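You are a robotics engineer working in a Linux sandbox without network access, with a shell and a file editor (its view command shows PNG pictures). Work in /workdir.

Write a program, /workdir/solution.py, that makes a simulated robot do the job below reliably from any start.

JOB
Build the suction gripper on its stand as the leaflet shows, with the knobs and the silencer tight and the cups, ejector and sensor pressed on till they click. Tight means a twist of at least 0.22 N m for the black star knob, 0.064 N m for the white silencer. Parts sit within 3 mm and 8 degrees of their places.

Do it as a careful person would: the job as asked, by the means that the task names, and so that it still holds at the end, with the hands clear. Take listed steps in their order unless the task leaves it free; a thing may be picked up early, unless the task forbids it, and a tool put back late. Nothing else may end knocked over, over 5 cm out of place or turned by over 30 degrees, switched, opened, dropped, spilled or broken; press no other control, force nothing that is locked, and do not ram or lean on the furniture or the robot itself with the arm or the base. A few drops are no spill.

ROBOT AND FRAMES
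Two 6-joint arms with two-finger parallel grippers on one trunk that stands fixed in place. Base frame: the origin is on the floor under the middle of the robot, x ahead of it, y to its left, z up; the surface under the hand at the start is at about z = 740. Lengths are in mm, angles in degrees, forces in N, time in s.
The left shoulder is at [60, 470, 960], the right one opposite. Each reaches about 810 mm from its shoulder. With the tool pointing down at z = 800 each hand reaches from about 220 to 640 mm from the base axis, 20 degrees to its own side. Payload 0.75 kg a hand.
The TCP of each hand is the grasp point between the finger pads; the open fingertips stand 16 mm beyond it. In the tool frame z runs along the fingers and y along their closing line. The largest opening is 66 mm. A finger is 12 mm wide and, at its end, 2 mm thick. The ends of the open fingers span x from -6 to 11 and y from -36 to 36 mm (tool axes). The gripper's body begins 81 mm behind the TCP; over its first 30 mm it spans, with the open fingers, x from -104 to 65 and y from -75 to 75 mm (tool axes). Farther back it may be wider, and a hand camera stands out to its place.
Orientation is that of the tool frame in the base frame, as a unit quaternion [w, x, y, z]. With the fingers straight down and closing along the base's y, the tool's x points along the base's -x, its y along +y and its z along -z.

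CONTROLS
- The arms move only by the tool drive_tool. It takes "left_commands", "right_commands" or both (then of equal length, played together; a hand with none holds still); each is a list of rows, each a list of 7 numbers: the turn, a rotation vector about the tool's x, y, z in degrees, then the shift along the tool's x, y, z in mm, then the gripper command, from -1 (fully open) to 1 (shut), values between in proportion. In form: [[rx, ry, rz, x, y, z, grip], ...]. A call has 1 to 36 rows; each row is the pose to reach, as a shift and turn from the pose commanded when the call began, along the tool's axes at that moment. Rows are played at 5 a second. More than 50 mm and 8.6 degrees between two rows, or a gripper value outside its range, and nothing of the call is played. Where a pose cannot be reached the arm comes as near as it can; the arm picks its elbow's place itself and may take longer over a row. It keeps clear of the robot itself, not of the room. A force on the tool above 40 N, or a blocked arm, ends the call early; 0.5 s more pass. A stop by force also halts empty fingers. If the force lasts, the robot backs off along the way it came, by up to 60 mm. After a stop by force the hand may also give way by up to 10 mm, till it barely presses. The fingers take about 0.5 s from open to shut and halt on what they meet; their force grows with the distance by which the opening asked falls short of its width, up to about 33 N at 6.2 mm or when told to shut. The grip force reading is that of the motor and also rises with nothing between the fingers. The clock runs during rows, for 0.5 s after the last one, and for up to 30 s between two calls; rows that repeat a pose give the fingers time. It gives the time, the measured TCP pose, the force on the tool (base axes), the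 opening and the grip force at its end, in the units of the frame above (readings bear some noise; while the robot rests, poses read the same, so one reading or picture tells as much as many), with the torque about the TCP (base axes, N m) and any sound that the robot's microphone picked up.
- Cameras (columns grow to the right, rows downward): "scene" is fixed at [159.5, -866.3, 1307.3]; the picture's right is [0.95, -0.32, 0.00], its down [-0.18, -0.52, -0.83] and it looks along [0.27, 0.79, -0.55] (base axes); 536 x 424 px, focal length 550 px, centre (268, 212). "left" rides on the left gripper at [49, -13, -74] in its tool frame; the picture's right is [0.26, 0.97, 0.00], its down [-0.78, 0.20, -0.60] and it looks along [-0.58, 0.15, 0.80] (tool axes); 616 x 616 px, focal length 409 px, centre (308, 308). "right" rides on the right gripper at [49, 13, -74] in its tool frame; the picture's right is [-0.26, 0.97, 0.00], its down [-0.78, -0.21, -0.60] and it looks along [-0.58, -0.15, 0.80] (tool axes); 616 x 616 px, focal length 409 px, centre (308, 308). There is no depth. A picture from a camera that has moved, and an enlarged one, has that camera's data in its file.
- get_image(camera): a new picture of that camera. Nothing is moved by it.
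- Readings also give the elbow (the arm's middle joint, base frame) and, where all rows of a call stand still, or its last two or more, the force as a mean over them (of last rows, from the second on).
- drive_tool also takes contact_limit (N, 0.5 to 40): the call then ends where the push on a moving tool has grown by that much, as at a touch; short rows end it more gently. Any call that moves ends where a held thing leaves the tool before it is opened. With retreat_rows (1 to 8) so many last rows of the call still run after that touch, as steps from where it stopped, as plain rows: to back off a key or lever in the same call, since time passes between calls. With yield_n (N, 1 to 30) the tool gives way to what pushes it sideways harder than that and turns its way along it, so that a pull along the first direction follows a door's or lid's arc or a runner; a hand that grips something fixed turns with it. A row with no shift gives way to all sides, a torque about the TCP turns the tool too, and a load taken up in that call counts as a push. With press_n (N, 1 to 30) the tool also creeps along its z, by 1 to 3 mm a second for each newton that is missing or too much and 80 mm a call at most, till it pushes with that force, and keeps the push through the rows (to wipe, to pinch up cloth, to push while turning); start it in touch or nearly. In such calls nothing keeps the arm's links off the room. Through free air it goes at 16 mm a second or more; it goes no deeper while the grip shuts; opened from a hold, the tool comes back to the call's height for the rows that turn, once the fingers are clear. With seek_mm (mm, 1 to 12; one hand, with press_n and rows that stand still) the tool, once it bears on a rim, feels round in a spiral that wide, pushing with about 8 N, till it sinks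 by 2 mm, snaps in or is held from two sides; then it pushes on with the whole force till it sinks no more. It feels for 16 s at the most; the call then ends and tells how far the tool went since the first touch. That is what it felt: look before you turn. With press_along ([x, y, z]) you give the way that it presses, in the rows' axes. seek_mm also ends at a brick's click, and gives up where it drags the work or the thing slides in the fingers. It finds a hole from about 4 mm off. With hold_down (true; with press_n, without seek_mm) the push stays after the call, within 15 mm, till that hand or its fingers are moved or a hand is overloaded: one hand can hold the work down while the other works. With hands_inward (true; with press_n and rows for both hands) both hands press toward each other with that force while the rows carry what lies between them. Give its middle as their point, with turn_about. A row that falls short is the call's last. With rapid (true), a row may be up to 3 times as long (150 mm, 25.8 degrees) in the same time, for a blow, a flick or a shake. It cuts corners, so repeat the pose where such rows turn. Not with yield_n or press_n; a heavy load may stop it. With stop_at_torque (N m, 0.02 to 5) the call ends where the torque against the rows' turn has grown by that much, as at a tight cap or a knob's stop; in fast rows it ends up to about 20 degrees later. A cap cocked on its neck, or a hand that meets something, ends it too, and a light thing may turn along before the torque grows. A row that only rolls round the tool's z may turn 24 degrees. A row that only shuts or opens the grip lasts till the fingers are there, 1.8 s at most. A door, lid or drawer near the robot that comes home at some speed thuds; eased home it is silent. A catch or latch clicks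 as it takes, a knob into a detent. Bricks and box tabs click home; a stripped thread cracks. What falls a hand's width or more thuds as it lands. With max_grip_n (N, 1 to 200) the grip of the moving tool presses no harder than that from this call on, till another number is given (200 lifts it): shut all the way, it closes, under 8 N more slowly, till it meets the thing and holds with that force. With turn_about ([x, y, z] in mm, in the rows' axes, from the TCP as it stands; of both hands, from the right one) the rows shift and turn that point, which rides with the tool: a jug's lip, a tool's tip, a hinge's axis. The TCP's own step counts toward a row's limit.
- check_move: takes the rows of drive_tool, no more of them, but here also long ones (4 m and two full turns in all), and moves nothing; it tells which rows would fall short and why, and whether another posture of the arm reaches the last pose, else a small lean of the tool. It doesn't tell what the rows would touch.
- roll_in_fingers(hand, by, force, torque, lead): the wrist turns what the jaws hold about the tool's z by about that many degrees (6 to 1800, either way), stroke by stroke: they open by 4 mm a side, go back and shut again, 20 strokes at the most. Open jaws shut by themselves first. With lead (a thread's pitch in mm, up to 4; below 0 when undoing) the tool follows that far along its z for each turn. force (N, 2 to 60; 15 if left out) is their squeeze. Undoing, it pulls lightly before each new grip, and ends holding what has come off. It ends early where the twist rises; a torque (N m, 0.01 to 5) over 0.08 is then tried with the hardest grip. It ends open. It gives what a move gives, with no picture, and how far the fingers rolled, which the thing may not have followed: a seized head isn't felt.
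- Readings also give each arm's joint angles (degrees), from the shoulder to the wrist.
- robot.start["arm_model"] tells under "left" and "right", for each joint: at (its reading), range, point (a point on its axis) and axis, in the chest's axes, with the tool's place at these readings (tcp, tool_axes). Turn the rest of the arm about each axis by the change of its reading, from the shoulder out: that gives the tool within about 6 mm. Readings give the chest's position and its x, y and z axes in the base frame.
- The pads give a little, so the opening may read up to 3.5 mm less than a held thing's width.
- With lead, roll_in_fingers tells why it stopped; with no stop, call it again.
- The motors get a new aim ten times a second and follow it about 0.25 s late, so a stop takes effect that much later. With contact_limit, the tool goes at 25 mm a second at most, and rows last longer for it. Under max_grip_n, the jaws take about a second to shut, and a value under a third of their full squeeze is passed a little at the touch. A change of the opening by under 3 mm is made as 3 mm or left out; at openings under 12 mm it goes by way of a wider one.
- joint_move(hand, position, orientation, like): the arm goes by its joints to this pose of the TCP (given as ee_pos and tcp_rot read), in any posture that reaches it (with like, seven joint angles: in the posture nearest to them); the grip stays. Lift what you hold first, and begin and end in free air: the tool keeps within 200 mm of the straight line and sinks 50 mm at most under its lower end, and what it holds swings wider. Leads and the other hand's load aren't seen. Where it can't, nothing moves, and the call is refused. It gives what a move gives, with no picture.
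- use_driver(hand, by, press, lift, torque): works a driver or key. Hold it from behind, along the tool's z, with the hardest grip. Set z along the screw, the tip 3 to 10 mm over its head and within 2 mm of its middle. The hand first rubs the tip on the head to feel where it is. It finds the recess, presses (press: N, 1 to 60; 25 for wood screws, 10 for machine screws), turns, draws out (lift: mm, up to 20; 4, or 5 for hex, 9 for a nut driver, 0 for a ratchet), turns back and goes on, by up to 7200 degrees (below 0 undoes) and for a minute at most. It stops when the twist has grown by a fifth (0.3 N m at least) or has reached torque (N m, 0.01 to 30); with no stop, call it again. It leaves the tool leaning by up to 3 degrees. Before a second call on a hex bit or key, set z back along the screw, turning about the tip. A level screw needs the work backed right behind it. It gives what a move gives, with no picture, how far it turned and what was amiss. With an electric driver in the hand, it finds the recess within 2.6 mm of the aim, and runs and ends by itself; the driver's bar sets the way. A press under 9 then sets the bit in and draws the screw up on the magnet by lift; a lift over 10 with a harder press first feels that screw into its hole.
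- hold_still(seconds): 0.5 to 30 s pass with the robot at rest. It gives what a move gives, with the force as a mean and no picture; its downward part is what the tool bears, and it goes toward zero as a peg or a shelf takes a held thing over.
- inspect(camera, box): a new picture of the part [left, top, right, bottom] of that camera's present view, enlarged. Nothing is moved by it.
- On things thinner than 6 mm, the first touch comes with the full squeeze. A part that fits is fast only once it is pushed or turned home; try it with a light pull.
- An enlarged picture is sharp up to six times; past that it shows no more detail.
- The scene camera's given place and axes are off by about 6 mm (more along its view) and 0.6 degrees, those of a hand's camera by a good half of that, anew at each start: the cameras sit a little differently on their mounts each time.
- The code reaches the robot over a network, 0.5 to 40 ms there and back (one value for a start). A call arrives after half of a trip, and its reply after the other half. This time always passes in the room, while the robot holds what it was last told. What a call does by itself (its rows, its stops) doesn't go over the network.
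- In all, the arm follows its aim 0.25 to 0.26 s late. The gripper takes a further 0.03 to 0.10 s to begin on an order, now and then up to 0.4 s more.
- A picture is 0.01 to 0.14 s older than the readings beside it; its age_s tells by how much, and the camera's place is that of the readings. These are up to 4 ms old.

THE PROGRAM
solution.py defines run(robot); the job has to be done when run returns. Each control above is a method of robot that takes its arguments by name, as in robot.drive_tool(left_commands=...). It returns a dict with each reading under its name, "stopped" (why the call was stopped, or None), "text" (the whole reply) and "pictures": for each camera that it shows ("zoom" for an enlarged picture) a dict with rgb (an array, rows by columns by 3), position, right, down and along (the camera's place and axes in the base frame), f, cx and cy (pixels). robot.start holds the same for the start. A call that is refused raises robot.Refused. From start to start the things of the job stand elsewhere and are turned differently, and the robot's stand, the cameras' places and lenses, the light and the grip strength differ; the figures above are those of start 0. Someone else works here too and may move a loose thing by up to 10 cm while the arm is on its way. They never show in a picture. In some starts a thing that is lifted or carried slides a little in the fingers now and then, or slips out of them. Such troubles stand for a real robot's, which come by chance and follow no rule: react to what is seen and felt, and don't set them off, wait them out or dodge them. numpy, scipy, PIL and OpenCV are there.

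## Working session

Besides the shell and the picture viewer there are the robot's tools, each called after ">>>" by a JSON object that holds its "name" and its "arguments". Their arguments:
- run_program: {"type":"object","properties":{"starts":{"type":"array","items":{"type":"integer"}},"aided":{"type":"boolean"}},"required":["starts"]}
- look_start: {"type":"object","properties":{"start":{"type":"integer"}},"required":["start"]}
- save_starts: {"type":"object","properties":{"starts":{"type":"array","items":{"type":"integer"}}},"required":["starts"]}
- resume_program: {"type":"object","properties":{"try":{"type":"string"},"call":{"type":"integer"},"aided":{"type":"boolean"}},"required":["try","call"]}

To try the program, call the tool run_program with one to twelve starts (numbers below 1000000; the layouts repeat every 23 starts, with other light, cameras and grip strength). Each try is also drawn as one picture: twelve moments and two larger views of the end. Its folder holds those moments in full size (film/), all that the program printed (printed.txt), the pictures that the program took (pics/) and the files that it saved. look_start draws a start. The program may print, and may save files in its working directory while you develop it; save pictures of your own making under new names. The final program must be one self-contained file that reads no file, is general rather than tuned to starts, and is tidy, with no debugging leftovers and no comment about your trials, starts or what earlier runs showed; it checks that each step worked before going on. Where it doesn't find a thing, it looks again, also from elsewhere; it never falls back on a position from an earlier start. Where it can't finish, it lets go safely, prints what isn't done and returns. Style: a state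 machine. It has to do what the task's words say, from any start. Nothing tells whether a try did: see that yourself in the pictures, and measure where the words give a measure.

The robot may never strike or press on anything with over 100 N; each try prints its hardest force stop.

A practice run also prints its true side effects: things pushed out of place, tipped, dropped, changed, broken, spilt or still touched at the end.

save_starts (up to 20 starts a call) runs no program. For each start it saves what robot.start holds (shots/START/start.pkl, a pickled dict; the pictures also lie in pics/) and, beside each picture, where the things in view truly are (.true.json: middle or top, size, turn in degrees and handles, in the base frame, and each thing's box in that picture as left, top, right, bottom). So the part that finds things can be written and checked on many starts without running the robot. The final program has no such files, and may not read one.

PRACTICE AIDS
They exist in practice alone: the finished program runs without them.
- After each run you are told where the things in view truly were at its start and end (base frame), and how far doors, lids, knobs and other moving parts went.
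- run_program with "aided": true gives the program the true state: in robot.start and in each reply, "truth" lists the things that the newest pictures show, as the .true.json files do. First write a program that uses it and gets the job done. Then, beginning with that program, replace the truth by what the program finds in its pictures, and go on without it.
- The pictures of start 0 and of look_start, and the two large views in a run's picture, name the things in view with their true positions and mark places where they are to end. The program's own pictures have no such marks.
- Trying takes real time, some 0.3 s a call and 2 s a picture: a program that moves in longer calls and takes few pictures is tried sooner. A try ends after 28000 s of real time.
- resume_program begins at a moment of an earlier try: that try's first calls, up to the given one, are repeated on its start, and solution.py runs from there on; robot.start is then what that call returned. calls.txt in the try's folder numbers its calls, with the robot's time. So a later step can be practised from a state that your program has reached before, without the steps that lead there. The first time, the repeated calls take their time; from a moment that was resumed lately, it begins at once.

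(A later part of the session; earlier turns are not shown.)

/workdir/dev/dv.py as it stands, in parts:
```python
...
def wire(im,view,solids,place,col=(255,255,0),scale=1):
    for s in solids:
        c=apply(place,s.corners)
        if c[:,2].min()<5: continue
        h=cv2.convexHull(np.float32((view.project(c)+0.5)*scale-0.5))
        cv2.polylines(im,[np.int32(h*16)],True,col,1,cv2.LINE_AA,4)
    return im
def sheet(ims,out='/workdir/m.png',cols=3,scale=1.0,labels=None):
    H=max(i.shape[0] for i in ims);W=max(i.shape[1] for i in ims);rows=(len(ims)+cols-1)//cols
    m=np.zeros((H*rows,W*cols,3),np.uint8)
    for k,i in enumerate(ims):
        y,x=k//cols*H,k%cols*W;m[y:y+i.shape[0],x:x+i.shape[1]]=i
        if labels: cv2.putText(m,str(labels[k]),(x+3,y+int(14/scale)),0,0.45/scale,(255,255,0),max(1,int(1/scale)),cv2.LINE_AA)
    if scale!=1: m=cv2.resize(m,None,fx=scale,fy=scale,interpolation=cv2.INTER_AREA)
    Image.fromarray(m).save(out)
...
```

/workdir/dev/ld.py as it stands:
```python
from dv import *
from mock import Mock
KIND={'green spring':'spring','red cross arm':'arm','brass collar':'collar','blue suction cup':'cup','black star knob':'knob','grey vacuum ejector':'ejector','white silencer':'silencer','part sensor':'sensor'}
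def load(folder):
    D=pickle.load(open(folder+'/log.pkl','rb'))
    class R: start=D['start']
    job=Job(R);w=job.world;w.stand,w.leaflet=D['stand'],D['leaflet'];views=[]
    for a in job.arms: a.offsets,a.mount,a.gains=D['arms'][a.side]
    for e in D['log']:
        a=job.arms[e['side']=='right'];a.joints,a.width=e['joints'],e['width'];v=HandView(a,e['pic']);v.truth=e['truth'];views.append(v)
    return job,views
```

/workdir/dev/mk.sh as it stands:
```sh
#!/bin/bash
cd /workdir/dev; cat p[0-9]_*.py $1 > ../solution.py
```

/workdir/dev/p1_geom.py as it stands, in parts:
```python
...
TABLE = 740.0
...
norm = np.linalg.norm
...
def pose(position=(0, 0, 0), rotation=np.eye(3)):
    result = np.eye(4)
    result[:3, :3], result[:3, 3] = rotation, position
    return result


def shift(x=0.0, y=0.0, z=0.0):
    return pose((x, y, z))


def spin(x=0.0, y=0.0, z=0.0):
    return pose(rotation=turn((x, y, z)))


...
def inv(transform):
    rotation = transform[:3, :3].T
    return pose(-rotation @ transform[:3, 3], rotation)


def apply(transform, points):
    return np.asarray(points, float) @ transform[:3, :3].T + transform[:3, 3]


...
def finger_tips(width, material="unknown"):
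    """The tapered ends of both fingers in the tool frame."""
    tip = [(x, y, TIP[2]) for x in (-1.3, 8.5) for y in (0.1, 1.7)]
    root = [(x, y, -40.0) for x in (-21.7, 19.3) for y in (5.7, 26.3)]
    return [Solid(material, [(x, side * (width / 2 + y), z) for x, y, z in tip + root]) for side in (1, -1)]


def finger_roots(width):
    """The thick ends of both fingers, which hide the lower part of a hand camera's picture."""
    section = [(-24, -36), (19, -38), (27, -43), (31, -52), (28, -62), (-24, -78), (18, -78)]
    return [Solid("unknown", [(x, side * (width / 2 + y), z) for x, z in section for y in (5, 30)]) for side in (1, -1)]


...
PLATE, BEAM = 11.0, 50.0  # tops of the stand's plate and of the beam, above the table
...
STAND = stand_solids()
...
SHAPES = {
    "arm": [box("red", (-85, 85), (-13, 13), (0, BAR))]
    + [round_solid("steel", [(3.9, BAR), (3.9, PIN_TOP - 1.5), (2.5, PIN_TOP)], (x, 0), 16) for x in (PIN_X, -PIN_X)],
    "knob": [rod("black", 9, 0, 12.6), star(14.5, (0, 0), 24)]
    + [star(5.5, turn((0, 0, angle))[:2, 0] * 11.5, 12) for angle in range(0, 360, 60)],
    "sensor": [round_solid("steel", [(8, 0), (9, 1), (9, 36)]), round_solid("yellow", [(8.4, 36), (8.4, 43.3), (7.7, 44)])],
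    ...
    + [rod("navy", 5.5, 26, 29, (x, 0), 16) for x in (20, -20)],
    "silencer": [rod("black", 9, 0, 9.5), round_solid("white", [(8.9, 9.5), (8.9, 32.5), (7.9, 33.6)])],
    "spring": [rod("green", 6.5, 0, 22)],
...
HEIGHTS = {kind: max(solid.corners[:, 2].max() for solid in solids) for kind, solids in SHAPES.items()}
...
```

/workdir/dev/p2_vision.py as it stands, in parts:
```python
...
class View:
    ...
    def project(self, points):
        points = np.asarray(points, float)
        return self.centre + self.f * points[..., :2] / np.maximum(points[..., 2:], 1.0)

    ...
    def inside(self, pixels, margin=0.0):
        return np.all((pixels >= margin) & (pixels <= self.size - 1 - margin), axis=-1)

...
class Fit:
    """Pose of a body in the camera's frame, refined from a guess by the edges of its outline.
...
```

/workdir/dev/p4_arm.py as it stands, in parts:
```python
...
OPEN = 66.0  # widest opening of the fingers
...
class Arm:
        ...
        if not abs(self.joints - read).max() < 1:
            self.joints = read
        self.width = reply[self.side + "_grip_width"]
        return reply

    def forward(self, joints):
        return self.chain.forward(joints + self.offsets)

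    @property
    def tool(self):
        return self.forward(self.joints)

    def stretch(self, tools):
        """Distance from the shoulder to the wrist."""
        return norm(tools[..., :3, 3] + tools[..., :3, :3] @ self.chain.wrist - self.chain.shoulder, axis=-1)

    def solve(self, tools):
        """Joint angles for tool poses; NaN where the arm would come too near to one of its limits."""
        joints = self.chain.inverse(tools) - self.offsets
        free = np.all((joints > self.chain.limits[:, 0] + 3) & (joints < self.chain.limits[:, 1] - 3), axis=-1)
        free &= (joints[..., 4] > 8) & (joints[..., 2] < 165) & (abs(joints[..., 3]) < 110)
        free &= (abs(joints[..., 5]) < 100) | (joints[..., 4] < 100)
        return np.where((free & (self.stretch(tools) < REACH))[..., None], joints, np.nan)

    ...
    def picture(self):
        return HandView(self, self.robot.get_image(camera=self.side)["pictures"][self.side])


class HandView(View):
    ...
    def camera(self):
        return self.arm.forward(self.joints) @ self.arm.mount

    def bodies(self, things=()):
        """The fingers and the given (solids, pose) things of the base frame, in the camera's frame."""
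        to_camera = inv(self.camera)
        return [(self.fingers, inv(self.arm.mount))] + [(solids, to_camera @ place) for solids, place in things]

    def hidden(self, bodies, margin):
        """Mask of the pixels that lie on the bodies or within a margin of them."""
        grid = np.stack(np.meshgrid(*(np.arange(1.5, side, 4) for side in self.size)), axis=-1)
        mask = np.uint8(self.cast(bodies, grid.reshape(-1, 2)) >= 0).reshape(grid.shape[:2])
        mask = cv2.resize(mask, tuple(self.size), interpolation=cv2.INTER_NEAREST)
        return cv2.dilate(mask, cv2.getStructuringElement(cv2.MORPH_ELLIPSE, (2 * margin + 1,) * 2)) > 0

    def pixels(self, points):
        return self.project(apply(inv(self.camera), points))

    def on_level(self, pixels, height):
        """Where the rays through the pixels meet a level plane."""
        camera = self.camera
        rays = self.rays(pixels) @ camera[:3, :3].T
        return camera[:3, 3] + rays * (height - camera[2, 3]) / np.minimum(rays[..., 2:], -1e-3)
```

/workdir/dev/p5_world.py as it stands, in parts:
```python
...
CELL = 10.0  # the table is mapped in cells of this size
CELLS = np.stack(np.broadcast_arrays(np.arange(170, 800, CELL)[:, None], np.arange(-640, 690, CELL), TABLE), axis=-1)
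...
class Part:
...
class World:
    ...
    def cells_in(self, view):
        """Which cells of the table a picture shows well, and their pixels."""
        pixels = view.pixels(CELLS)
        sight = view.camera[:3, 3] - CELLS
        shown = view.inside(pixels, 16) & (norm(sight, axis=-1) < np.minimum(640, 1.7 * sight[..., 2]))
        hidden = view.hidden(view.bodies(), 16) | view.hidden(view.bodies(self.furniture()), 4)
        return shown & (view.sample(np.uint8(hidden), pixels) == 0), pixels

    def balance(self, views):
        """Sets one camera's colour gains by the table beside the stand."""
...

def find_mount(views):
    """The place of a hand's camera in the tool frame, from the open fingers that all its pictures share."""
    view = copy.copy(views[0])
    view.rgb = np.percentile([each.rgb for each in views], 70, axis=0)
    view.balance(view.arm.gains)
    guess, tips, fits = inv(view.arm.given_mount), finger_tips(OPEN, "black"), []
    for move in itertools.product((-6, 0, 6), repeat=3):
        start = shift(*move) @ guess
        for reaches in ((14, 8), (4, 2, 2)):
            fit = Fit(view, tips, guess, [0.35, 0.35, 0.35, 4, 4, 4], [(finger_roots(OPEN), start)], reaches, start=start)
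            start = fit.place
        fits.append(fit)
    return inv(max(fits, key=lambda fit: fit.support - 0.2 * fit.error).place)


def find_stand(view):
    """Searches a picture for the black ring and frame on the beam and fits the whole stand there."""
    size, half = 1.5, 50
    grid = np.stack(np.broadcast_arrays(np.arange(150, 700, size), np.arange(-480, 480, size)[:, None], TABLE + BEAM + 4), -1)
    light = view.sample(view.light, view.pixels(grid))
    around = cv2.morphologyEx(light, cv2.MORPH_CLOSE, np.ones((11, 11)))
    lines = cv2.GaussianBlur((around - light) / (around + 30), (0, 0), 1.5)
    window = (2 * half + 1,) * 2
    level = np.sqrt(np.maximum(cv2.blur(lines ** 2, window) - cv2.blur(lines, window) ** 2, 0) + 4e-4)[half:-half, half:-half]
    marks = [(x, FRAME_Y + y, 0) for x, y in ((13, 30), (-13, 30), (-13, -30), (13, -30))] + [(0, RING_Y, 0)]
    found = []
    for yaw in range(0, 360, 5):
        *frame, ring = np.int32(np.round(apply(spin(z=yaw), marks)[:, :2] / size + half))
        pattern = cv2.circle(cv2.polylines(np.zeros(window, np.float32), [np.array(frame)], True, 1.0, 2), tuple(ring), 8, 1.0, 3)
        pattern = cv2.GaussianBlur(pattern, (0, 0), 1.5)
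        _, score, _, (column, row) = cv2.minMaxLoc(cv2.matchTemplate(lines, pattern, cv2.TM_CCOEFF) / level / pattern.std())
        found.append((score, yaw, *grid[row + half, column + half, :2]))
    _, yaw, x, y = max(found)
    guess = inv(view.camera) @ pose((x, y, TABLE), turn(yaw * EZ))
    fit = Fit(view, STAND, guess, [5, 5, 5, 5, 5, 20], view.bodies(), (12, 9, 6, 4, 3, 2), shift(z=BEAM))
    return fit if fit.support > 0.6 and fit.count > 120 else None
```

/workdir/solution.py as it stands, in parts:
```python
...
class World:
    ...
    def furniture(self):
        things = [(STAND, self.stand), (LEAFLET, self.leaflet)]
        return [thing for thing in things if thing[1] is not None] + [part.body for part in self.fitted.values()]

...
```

View /workdir/m.png

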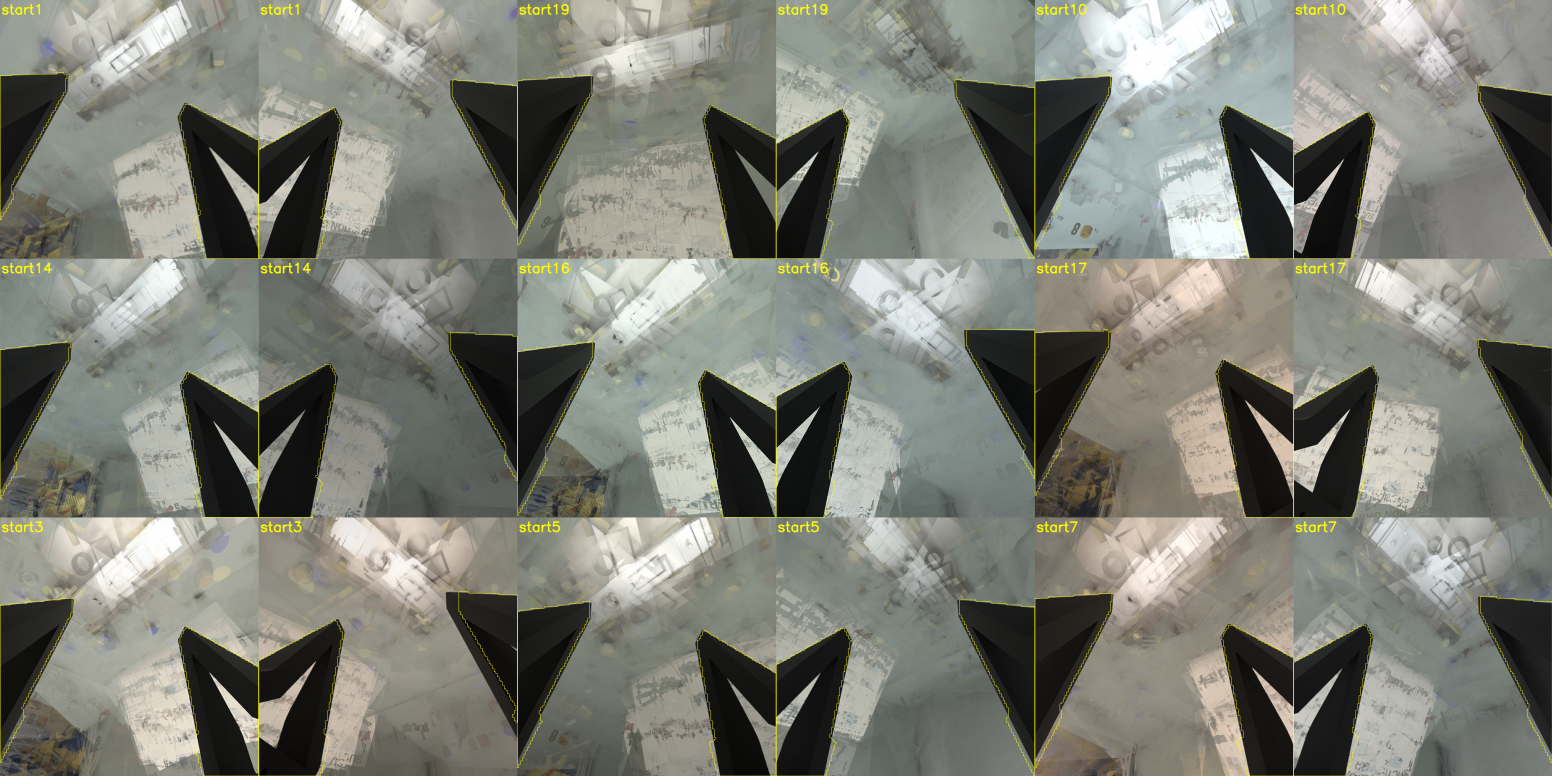

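```bash
cd /workdir; python3 - <<'E'
s=open('dev/p5_world.py').read()
i=s.index('def find_mount');j=s.index('def find_stand')
s=s[:i]+'''def find_mount(views):
    """The place of a hand's camera in the tool frame, from the open fingers that all its pictures share."""
    view, shared = copy.copy(views[0]), np.percentile([each.rgb for each in views], 70, axis=0)
    guess, tips = inv(view.arm.given_mount), finger_tips(OPEN, "black")

    def refine(start, reaches):
        return Fit(view, tips, guess, [0.35, 0.35, 0.35, 4, 4, 4], [(finger_roots(OPEN), start)], reaches, start=start)

    view.rgb = np.clip(shared, *np.outer((0.45, 0.7), np.median(shared, axis=(0, 1))))
    view.balance(view.arm.gains)
    fits = [refine(refine(shift(*move) @ guess, (24, 14, 8)).place, (4, 2)) for move in itertools.product((-7, 0, 7), repeat=3)]
    view.rgb = shared
    view.balance(view.arm.gains)
    return inv(refine(max(fits, key=lambda fit: fit.support - 0.2 * fit.error).place, (3, 2, 2)).place)


'''+s[j:]
open('dev/p5_world.py','w').write(s)
E
python3 dev/t13.py | grep -v '^  ' | cut -c1-70
cat > dev/t14.py <<'E'
from ld import *
import random
random.seed(1)
C={k:[] for k in SHAPES}
for f in sorted(glob.glob('runs/01[56]_start*')):
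    job,V=load(f);w=job.world;got={k:[] for k in SHAPES}
    for v in V:
        hid=v.hidden(v.bodies(),20)
        for t in v.truth:
            c=np.array(t['centre']);u=v.pixels(c);s=v.camera[:3,3]-c
            if v.inside(u,20) and not hid[int(u[1]),int(u[0])] and norm(s)<min(640,1.7*s[2]):
                r=int(409/norm(s)*(45 if KIND[t['name']]!='arm' else 100))
                im=cv2.getRectSubPix(np.uint8(np.clip(v.colour,0,255)),(2*r,2*r),tuple(map(float,u)))
                got[KIND[t['name']]].append(cv2.resize(im,(88,88),interpolation=cv2.INTER_CUBIC))
    for k in C: C[k]+=[random.choice(got[k]) if got[k] else np.zeros((88,88,3),np.uint8) for i in range(2)]
sheet(sum(C.values(),[]),cols=18)
E
python3 dev/t14.py
```

```text
start1 left [0.11 0.57 0.35 0.06 2.52 2.33] 1.0 0.15 [0.12 0.12 0.07 0
start1 right [ 0.09 -0.49 -0.43 -1.81  0.35 -0.09] 1.0 0.22 [0.13 0.12
start19 left [ 0.04  0.05  0.29 -2.48  0.62  2.4 ] 1.0 0.19 [0.12 0.12
start19 right [ 0.14 -0.47  0.21  4.54  0.18 -1.76] 1.0 0.18 [0.13 0.1
start10 left [ 0.17  0.36  0.24 -3.72  1.39  0.58] 1.0 0.19 [0.12 0.12
start10 right [ 0.05 -0.05 -0.28 -0.48 -1.17 -5.23] 1.0 0.18 [0.14 0.1
start14 left [ 0.4   0.2  -0.42 -0.41 -2.72  1.47] 1.0 0.21 [0.12 0.12
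start14 right [ 0.1  -0.26  0.05 -1.07  2.46  3.09] 1.0 0.2 [0.12 0.12
start16 left [-0.09  0.05 -0.22 -0.49 -1.96 -3.23] 1.0 0.21 [0.13 0.12
start16 right [ 0.13 -0.4   0.49  0.36  2.37  4.01] 1.0 0.25 [0.12 0.1
start17 left [ 0.27  0.11  0.05 -0.75  6.39 -2.01] 1.0 0.19 [0.13 0.12
start17 right [ 0.17 -0.23 -0.47 -1.73  1.85 -9.63] 1.0 0.17 [0.14 0.1
start3 left [ 0.21  0.37  0.16 -0.36 -0.61 -2.56] 1.0 0.21 [0.13 0.12 
start3 right [ 0.17 -0.14 -0.11 -3.29  5.28 -6.59] 1.0 0.18 [0.14 0.12
start5 left [ 0.02  0.47 -0.15 -1.33 -2.64 -2.46] 1.0 0.16 [0.13 0.12 
start5 right [ 0.18 -0.31  0.06  2.8  -0.11 -1.07] 1.0 0.16 [0.13 0.12
start7 left [ 0.02  0.07 -0.38 -3.33  1.2   2.04] 1.0 0.19 [0.12 0.12 
start7 right [ 0.14 -0.13 -0.35  0.67  1.25 -2.58] 1.0 0.16 [0.13 0.12
```

View /workdir/m.png

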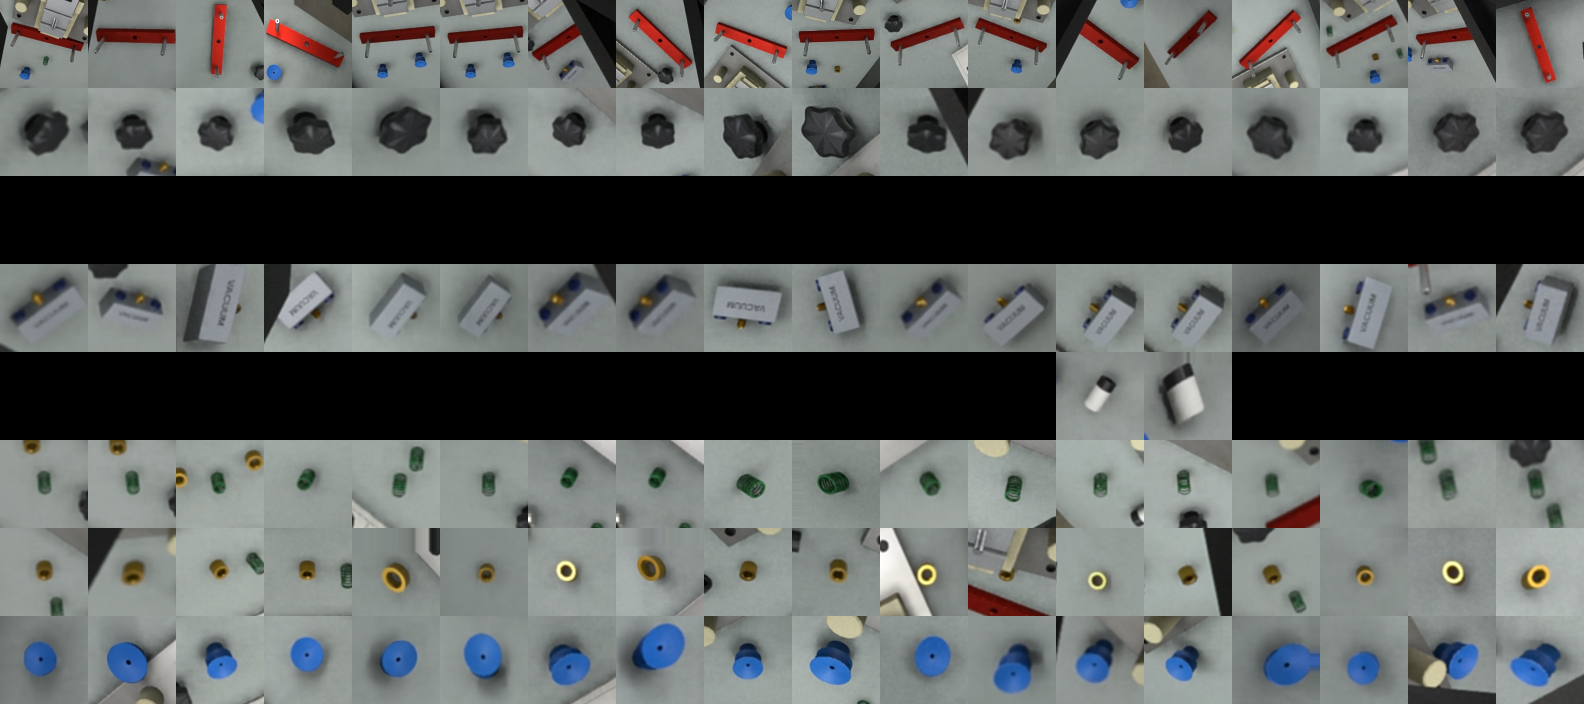

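```bash
cd /workdir
cat > dev/t15.py <<'E'
from ld import *
def background(view,mask):
    small=cv2.resize(view.looks,None,fx=1/8,fy=1/8,interpolation=cv2.INTER_AREA)
    mask=cv2.resize(np.float32(mask),None,fx=1/8,fy=1/8,interpolation=cv2.INTER_AREA)>0.99
    ground=np.median(small[mask],axis=0)
    for sigma,tol in ((10,(0.06,0.07,0.12)),(6,(0.025,0.03,0.05))):
        weight=np.float32(mask&np.all(abs(small-ground)<tol,axis=-1))[...,None]
        ground=(cv2.GaussianBlur(small*weight,(0,0),sigma)+1e-3*ground)/(cv2.GaussianBlur(weight,(0,0),sigma)[...,None]+1e-3)
    return cv2.resize(ground,tuple(view.size))
ims=[[],[],[],[]]
for f,ks in (('runs/016_start14',(8,10)),('runs/016_start17',(9,3)),('runs/016_start10',(7,)),('runs/015_start1',(2,))):
    job,V=load(f);w=job.world
    for k in ks:
        v=V[k];d=v.looks-background(v,~v.hidden(v.bodies(w.furniture()),4))
        ims[0].append(np.uint8(np.clip(v.colour,0,255))[40:400,130:490])
        for i,s in enumerate((.12,.2,.3)): ims[i+1].append(cv2.applyColorMap(np.uint8(np.clip(128+128*d[...,i]/s,0,255)),cv2.COLORMAP_TURBO)[40:400,130:490,::-1])
sheet(sum(ims,[]),cols=6,scale=.75)
E
python3 dev/t15.py
```

```text
(no output)
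```

View /workdir/m.png

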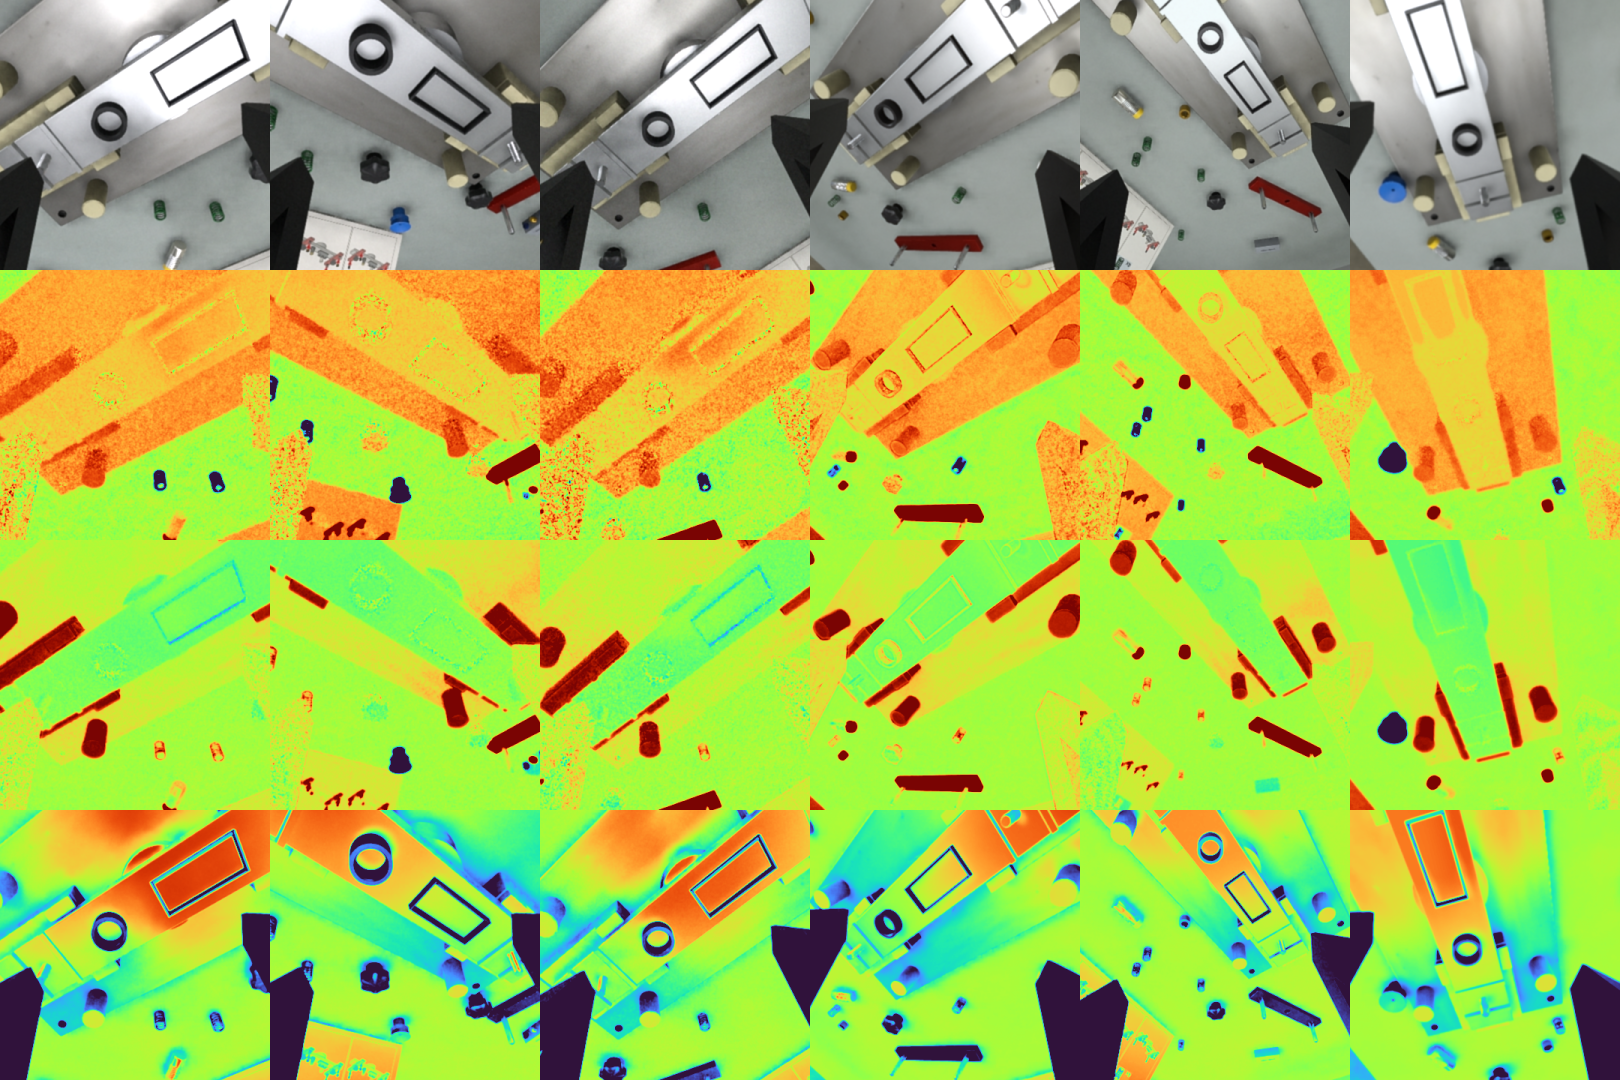

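```bash
cd /workdir; cat > dev/t16.py <<'E'
from dv import *
ims=[]
for r in ('005','006'):
    L=pickle.load(open(glob.glob(f'runs/{r}_*/log.pkl')[0],'rb'))
    print([(k,e['tag']) for k,e in enumerate(L)])
E
python3 dev/t16.py
```

```text
[(0, 'hand'), (1, 'handz'), (2, 'hand'), (3, 'handz'), (4, 'hand'), (5, 'handz'), (6, 'hand'), (7, 'handz'), (8, 'hand'), (9, 'handz'), (10, 'hand'), (11, 'handz'), (12, 'fing'), (13, 'fing'), (14, 'fing'), (15, 'fing'), (16, 'fing'), (17, 'fing'), (18, 'fing'), (19, 'fing'), (20, 'fing'), (21, 'fing'), (22, 'fing'), (23, 'fing'), (24, 'cup'), (25, 'cupz'), (26, 'cup'), (27, 'cupz'), (28, 'knob'), (29, 'knobz'), (30, 'knob'), (31, 'knobz'), (32, 'ej'), (33, 'ejz'), (34, 'ej'), (35, 'ejz'), (36, 'spring'), (37, 'springz'), (38, 'spring'), (39, 'springz'), (40, 'collar'), (41, 'collarz'), (42, 'collar'), (43, 'collarz'), (44, 'arm'), (45, 'armz'), (46, 'arm'), (47, 'armz'), (48, 'sensor'), (49, 'sensorz'), (50, 'sensor'), (51, 'sensorz'), (52, 'sil'), (53, 'silz'), (54, 'sil'), (55, 'silz')]
[(0, 'arm'), (1, 'armz'), (2, 'arm'), (3, 'armz'), (4, 'arm'), (5, 'armz'), (6, 'collar'), (7, 'collarz'), (8, 'collar'), (9, 'collarz'), (10, 'collar'), (11, 'collarz'), (12, 'ej'), (13, 'ejz'), (14, 'ej'), (15, 'ejz'), (16, 'ej'), (17, 'ejz'), (18, 'ej'), (19, 'ejz'), (20, 'knob'), (21, 'knobz'), (22, 'knob'), (23, 'knobz'), (24, 'knob'), (25, 'knobz'), (26, 'cup'), (27, 'cupz'), (28, 'cup'), (29, 'cupz'), (30, 'cup'), (31, 'cupz'), (32, 'spring'), (33, 'springz'), (34, 'spring'), (35, 'springz'), (36, 'spring'), (37, 'springz'), (38, 'sil'), (39, 'silz'), (40, 'sil'), (41, 'silz'), (42, 'sil'), (43, 'silz'), (44, 'sil'), (45, 'silz'), (46, 'sensor'), (47, 'sensorz'), (48, 'sensor'), (49, 'sensorz'), (50, 'sensor'), (51, 'sensorz'), (52, 'sensor'),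 (53, 'sensorz')]
```

```bash
cd /workdir; cat > dev/t16.py <<'E'
from dv import *
L=pickle.load(open(glob.glob(f'runs/006_*/log.pkl')[0],'rb'))
sheet([cv2.resize(L[k]['pic']['rgb'],(300,300),interpolation=cv2.INTER_AREA) for k in (21,23,1,7,9,27,33,35,39,41,47,15)],cols=6,scale=.85)
E
python3 dev/t16.py
```

```text
(no output)
```

View /workdir/m.png

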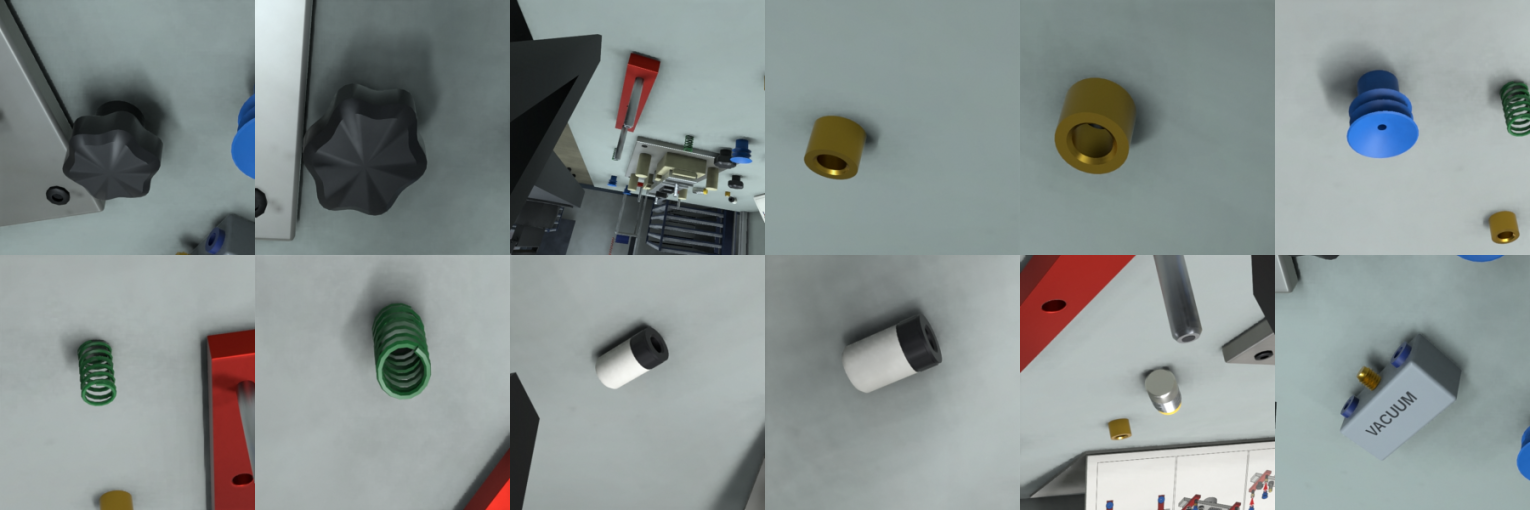

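```bash
cd /workdir; cat >> dev/p1_geom.py <<'E'
PERIODS = {"arm": 180, "ejector": 180, "knob": 60}  # the other parts are round
REVERSIBLE = ("spring", "collar")


def resting(kind, tilt=(0, 0, 0)):
    """Pose of a part that rests on a level surface, with its middle above the origin."""
    place = spin(*tilt) @ shift(z=-HEIGHTS[kind] / 2)
    return shift(z=-min(apply(place, solid.corners)[:, 2].min() for solid in SHAPES[kind])) @ place


# The ways in which a part can rest besides standing upright.
TILTS = {"arm": [(101, 0, 0)], "knob": [(0, 90, 0), (0, 180, 0)], "ejector": [(90, 0, 0), (0, 90, 0)],
         "cup": [(0, 80, 0), (0, 180, 0)]}
RESTS = {kind: [resting(kind, tilt) for tilt in [(0, 0, 0)] + TILTS.get(kind, [(0, 90, 0)])] for kind in SHAPES}
E
cat > dev/p6_find.py <<'E'


# ---------------------------------------------------------------- finding the loose parts

# The material that gives each part away, in the order of the search.
CLUES = {"red": ["arm"], "blue": ["cup"], "grey": ["ejector"], "black": ["knob", "silencer"],
         "brass": ["sensor", "collar"], "green": ["spring"]}


def background(view, mask):
    """The look of a plain surface that fills most of a mask, spread smoothly over the picture."""
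    small, mask = (cv2.resize(np.float32(image), None, fx=1 / 8, fy=1 / 8, interpolation=cv2.INTER_AREA)
                   for image in (view.looks, mask))
    ground = np.median(small[mask >= min(0.99, mask.max())], axis=0)
    for width, tolerance in ((10, (0.06, 0.07, 0.12)), (6, (0.025, 0.03, 0.05))):
        weight = np.float32((mask > 0.99) & np.all(abs(small - ground) < tolerance, axis=-1))[..., None]
        total = cv2.GaussianBlur(small * weight, (0, 0), width) + 1e-3 * ground
        ground = total / (cv2.GaussianBlur(weight, (0, 0), width)[..., None] + 1e-3)
    return cv2.resize(ground, tuple(view.size))


def material_scores(looks):
    """For each material, how much each pixel looks like it (1) or not (-1), given its difference from the ground."""
    def ramp(values, low, high):
        return np.clip(2 * (values - low) / (high - low) - 1, -1, 1)

    red, yellow, light = cv2.split(looks)
    plain = ramp(np.hypot(red, yellow), 0.26, 0.16)
    rules = {
        "red": [ramp(red - yellow, 0.05, 0.35), ramp(red, 0.25, 0.55)],
        "blue": [ramp(yellow, -0.3, -0.55), ramp(red, -0.1, -0.25)],
        "navy": [ramp(yellow, -0.08, -0.25), ramp(red, -0.35, -0.2)],
        "green": [ramp(red, -0.02, -0.12), ramp(yellow, -0.12, -0.02)],
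        "brass": [ramp(yellow, 0.14, 0.32), ramp(yellow - red, -0.1, 0.1), ramp(red, -0.05, 0.05)],
        "black": [ramp(light, -0.1, -0.2), plain],
        "white": [ramp(red + 0.6 * light, 0.0, 0.04), plain],
        "steel": [ramp(red + 0.3 * yellow + 0.15 * abs(light), 0.012, 0.04), plain, ramp(light, -0.4, -0.3)],
        "grey": [ramp(0.4 * np.minimum(red, 0.03) - yellow, 0.02, 0.06), plain, ramp(light, -0.3, -0.2)],
    }
    scores = {material: np.minimum.reduce(terms) for material, terms in rules.items()}
    return dict(scores, yellow=scores["brass"])


def level_frame(part):
    """A level frame at a part's middle, given in the part."""
    return inv(part.place) @ pose(part.middle)


class Finder:
    """Searches a hand's picture for the parts that rest on the table or on the stand's plate."""

    def __init__(self, view, world):
        self.view, self.world = view, world
        load = [] if view.arm.load is None else [(SHAPES[view.arm.load.kind], view.tool @ view.arm.load.place)]
        self.things = view.bodies(world.furniture() + load)
        fingers, (_, stand), *rest = self.things
        self.free = ~view.hidden([fingers, (STAND[1:], stand), *rest], 3)
        self.plate = view.hidden([(STAND[:1], stand)], 0)
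        grid = np.stack(np.meshgrid(*map(np.arange, view.size)), axis=-1)
        spots = apply(inv(world.stand), view.on_level(grid, TABLE + 10))
        self.near = np.all(abs(spots[..., :2] - (120, 0)) < (335, 660), axis=-1)
        self.looks = view.looks - background(view, self.free & self.near & ~self.plate)
        self.looks[self.plate] = (view.looks - background(view, self.free & self.plate))[self.plate]
        self.scores = {material: score * self.free for material, score in material_scores(self.looks).items()}

    def compare(self, kind, places, reach):
        """Shifts each candidate place to where the picture shows its materials best; gives the best of them all."""
        view, solids = self.view, SHAPES[kind]
        materials = list(dict.fromkeys(solid.material for solid in solids))
        middles = np.array([apply(place, (0, 0, HEIGHTS[kind] / 2)) for place in places])
        to_camera = inv(view.camera)
        centre, depth = view.pixels(middles.mean(0)), apply(to_camera, middles.mean(0))[2]
        zoom = min(1.0, (0.5 if kind == "arm" else 1.0) * depth / view.f)
        outlines = [[(view.project(apply(to_camera @ place, solid.corners)) - centre) * zoom for solid in solids]
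                    for place in places]
        half = int(min(200, max(abs(points).max() for outline in outlines for points in outline))) + 2
        border = int(reach * view.f / depth * zoom) + 1
        warp, size = np.c_[np.eye(2) * zoom, half + border - centre * zoom], (2 * (half + border) + 1,) * 2
        scores = cv2.warpAffine(cv2.merge([self.scores[material] for material in materials]), warp, size)
        best = (-np.inf,)
        for place, middle, outline in zip(places, middles, outlines):
            sketch = np.zeros((2 * half + 1, 2 * half + 1, len(materials)), np.float32)
            centres = np.array([apply(place, solid.corners.mean(0)) for solid in solids])
            for index in np.argsort(centres[:, 2] - 0.1 * apply(to_camera, centres)[:, 2]):
                colour = [float(material == solids[index].material) for material in materials]
                cv2.fillConvexPoly(sketch, cv2.convexHull(np.int32((outline[index] + half) * 16)), colour, shift=4)
            _, merit, _, corner = cv2.minMaxLoc(cv2.matchTemplate(scores, sketch, cv2.TM_CCORR))
            if merit > best[0]:
                best = merit, sketch.sum(2), corner, place, middle
        merit, sketch, (left, top), place, middle = best
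        free = cv2.warpAffine(np.float32(self.free), warp, size)[top:top + len(sketch), left:left + len(sketch)]
        moved = view.on_level(view.pixels(middle) + (np.array([left, top]) - border) / zoom, middle[2])
        part, shown = Part(kind, shift(*moved - middle) @ place), (free * sketch).sum()
        part.merit, part.match, part.shown = merit / zoom ** 2, merit / max(shown, 1.0), shown / max(sketch.sum(), 1.0)
        return part

    def explain(self, kind, clue, pixel):
        """The resting pose of a kind of part that best explains a patch of its telling material."""
        marks = [solid.corners.mean(0) for solid in SHAPES[kind] if solid.material.replace("yellow", "brass") == clue]
        spot = apply(inv(self.world.stand), self.view.on_level(pixel, TABLE + PLATE + 6))
        floors = [TABLE] + [TABLE + PLATE] * bool(np.all(abs(spot[:2]) < (90, 180)))
        options = []
        for floor, (index, rest) in itertools.product(floors, enumerate(RESTS[kind])):
            period = PERIODS.get(kind, 1) if abs(rest[2, 2]) > 0.9 else 180 if kind in REVERSIBLE else 360
            places = []
            for yaw in range(0, period, 6 if kind == "arm" else 15):
                mark = apply(spin(z=yaw) @ rest, np.mean(marks, axis=0))
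                places.append(shift(*self.view.on_level(pixel, floor + mark[2]) - mark) @ spin(z=yaw) @ rest)
            part = self.compare(kind, places, 50 if kind == "arm" else 10)
            inside = (abs(apply(inv(self.world.stand), part.middle)[:2]) - (90, 180)).max()
            if inside < 0 if floor > TABLE else inside > 0:
                part.rest = index
                options.append(part)
        return options

    def refine(self, part, others=()):
        """Fits a part's outline to the edges in the picture; tells whether they bear it out."""
        view = self.view
        rocking = 6.0 if part.rest and part.kind in ("arm", "knob", "cup") else 0.4
        guess = inv(view.camera) @ part.place
        reach = np.clip(2.5 * view.f / guess[2, 3], 4, 12) * (2 if part.kind == "arm" else 1)
        fit = Fit(view, SHAPES[part.kind], guess, [rocking, rocking, 10, 6, 6, 1.5], self.things + list(others),
                  (reach, reach * 0.6, 3, 2), level_frame(part), spacing=3.0)
        part.place, part.support = view.camera @ fit.place, fit.support
        sight = view.camera[:3, 3] - part.middle
        part.doubt = norm(sight) ** 2 / sight[2] / (part.shown * max(fit.support, 0.1))
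        return fit.support > 0.4

    def search(self):
        view, found, taken = self.view, [], np.zeros_like(self.free)
        for clue, kinds in CLUES.items():
            patches = cv2.morphologyEx(np.uint8((self.scores[clue] > 0.1) & self.near & ~taken), cv2.MORPH_CLOSE, np.ones((5, 5)))
            for _ in range(2):
                count, labels, stats, centres = cv2.connectedComponentsWithStats(patches & ~taken)
                for label in 1 + np.argsort(-stats[1:, 4])[:10]:
                    sight = view.camera[:3, 3] - view.on_level(centres[label], TABLE + 10)
                    area = stats[label, 4] * (norm(sight) / view.f) ** 2
                    part = None
                    if norm(sight) < min(700, 1.9 * sight[2]) and LEAST_AREA[clue] < area < 50 * LEAST_AREA[clue] + 3000:
                        options = [option for kind in kinds for option in self.explain(kind, clue, centres[label])]
                        part = max(options, key=lambda p: p.merit * (0.85 if p.rest and p.kind not in LYING else 1), default=None)
                    if part and part.match > 0.3 and part.shown > 0.45 and self.refine(part):
                        found.append(part)
                        covered = view.hidden(view.bodies([part.body])[1:], 3)
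                        taken |= covered
                        for score in self.scores.values():
                            score[covered] = np.minimum(score[covered], 0)
                    else:
                        patches[labels == label] = 0
        return found
LEAST_AREA={"red":600,"blue":200,"grey":350,"black":70,"brass":50,"green":60}
LYING=("sensor","silencer","ejector")
E
python3 - <<'E'
s=open('dev/p4_arm.py').read()
s=s.replace('''    @property
    def camera(self):
        return self.arm.forward(self.joints) @ self.arm.mount
''','''    @property
    def tool(self):
        return self.arm.forward(self.joints)

    @property
    def camera(self):
        return self.tool @ self.arm.mount
''')
open('dev/p4_arm.py','w').write(s)
E
cat > dev/t17.py <<'E'
from ld import *
import time,collections
FP=[];MISS=[];E=collections.defaultdict(list);T0=time.time();n=0
def crop(v,c,p=None,txt=''):
    s=v.camera[:3,3]-c;r=int(409/norm(s)*50);u=v.pixels(c)
    im=np.uint8(np.clip(v.colour,0,255))
    if p: wire(im,v,SHAPES[p.kind],inv(v.camera)@p.place)
    im=cv2.resize(cv2.getRectSubPix(im,(2*r,2*r),tuple(map(float,u))),(130,130));cv2.putText(im,txt,(2,10),0,.35,(255,255,0));return im
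for f in sorted(glob.glob('runs/01[56]_start*'))[int(sys.argv[1])::int(sys.argv[2])]:
    job,V=load(f);w=job.world;T={tuple(t['centre']):KIND[t['name']] for v in V for t in v.truth}
    F=[Finder(v,w).search() for v in V];n+=len(V)
    extra=[]
    for k,(v,found) in enumerate(zip(V,F)):
        for p in found:
            d=[(norm(p.middle[:2]-c[:2]),c) for c in T if T[c]==p.kind]
            if d and min(d)[0]<15: E[p.kind].append((*(p.middle-min(d)[1]),p.match,p.support,p.rest,p.shown))
            else:
                votes=sum(q.kind==p.kind and norm(q.middle-p.middle)<12 for g in F for q in g)
                if p.kind in('knob','sensor','silencer') and votes>1: extra.append(p);E[p.kind].append((0,0,0,p.match,p.support,p.rest,p.shown))
                else: FP.append(crop(v,p.middle,p,f'{f[14:]}/{k} {p.kind[:4]}{p.rest} {p.match:.1f} {p.support:.1f}'))
            if p.rest!=int(p.kind in LYING): FP.append(crop(v,p.middle,p,f'{f[14:]}/{k} R {p.kind[:4]}{p.rest} {p.match:.1f} {p.support:.1f}'))
    for p in extra:
        if not any(T[c]==p.kind and norm(p.middle-c)<15 for c in T): T[tuple(p.middle)]=p.kind
    print(f,collections.Counter(T.values()).most_common()[3:],[T[c] for c in T if not any(q.kind==T[c] and norm(q.middle-c)<15 for g in F for q in g)])
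    for k,(v,found) in enumerate(zip(V,F)):
        shown,_=w.cells_in(v)
        for c,kind in T.items():
            i,j=np.int32(np.round((np.array(c[:2])-CELLS[0,0,:2])/CELL))
            if shown[i-1:i+2,j-1:j+2].all() and not any(q.kind==kind and norm(q.middle-c)<15 for q in found): MISS.append(crop(v,np.array(c),None,f'{f[14:]}/{k} miss {kind}'))
print('time/view',(time.time()-T0)/n,len(FP),len(MISS))
for k,e in E.items(): e=np.array(e);print(k,len(e),e[:,:3].mean(0),e[:,:3].std(0),'match',np.percentile(e[:,3],[2,10,50]),'supp',np.percentile(e[:,4],[2,10,50]))
sheet((FP[:36]+MISS[:36]) or [np.zeros((9,9,3))],cols=12)
E
python3 dev/t17.py 0 2
```

```text
runs/015_start1 [('arm', 2), ('knob', 2), ('ejector', 1), ('silencer', 1), ('sensor', 1)] []
runs/016_start10 [('arm', 2), ('knob', 2), ('ejector', 1), ('silencer', 1), ('sensor', 1)] []
runs/016_start16 [('arm', 2), ('knob', 2), ('ejector', 1), ('silencer', 1), ('sensor', 1)] []
runs/016_start3 [('arm', 2), ('knob', 2), ('ejector', 1), ('silencer', 1), ('sensor', 1)] []
runs/016_start7 [('arm', 2), ('knob', 2), ('ejector', 1), ('sensor', 1), ('silencer', 1)] []
time/view 0.8995039673412547 46 8
arm 40 [ 0.63 -0.35 -0.01] [3.71 2.37 0.39] match [0.33 0.52 0.64] supp [0.52 0.83 0.94]
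cup 119 [-0.25 -1.13  0.33] [2.32 2.27 0.12] match [0.51 0.55 0.74] supp [0.88 0.95 1.  ]
ejector 18 [-1.96 -0.2  -0.17] [2.16 1.31 0.1 ] match [0.31 0.33 0.4 ] supp [0.5  0.54 0.79]
knob 90 [ 0.01 -0.27  0.25] [2.33 2.55 0.59] match [0.45 0.78 0.91] supp [0.57 0.63 0.92]
silencer 36 [ 0.18 -0.3   0.22] [2.03 1.42 1.28] match [0.34 0.39 0.54] supp [0.46 0.56 0.91]
collar 125 [-0.08  0.39  0.35] [2.62 2.2  0.83] match [0.43 0.6  0.71] supp [0.59 0.77 0.94]
spring 177 [-0.    0.12 -0.19] [2.21 2.58 0.73] match [0.36 0.46 0.69] supp [0.58 0.72 1.  ]
sensor 41 [-0.33 -0.33  0.  ] [1.05 1.03 0.02] match [0.53 0.62 0.77] supp [0.58 0.65 0.85]
```

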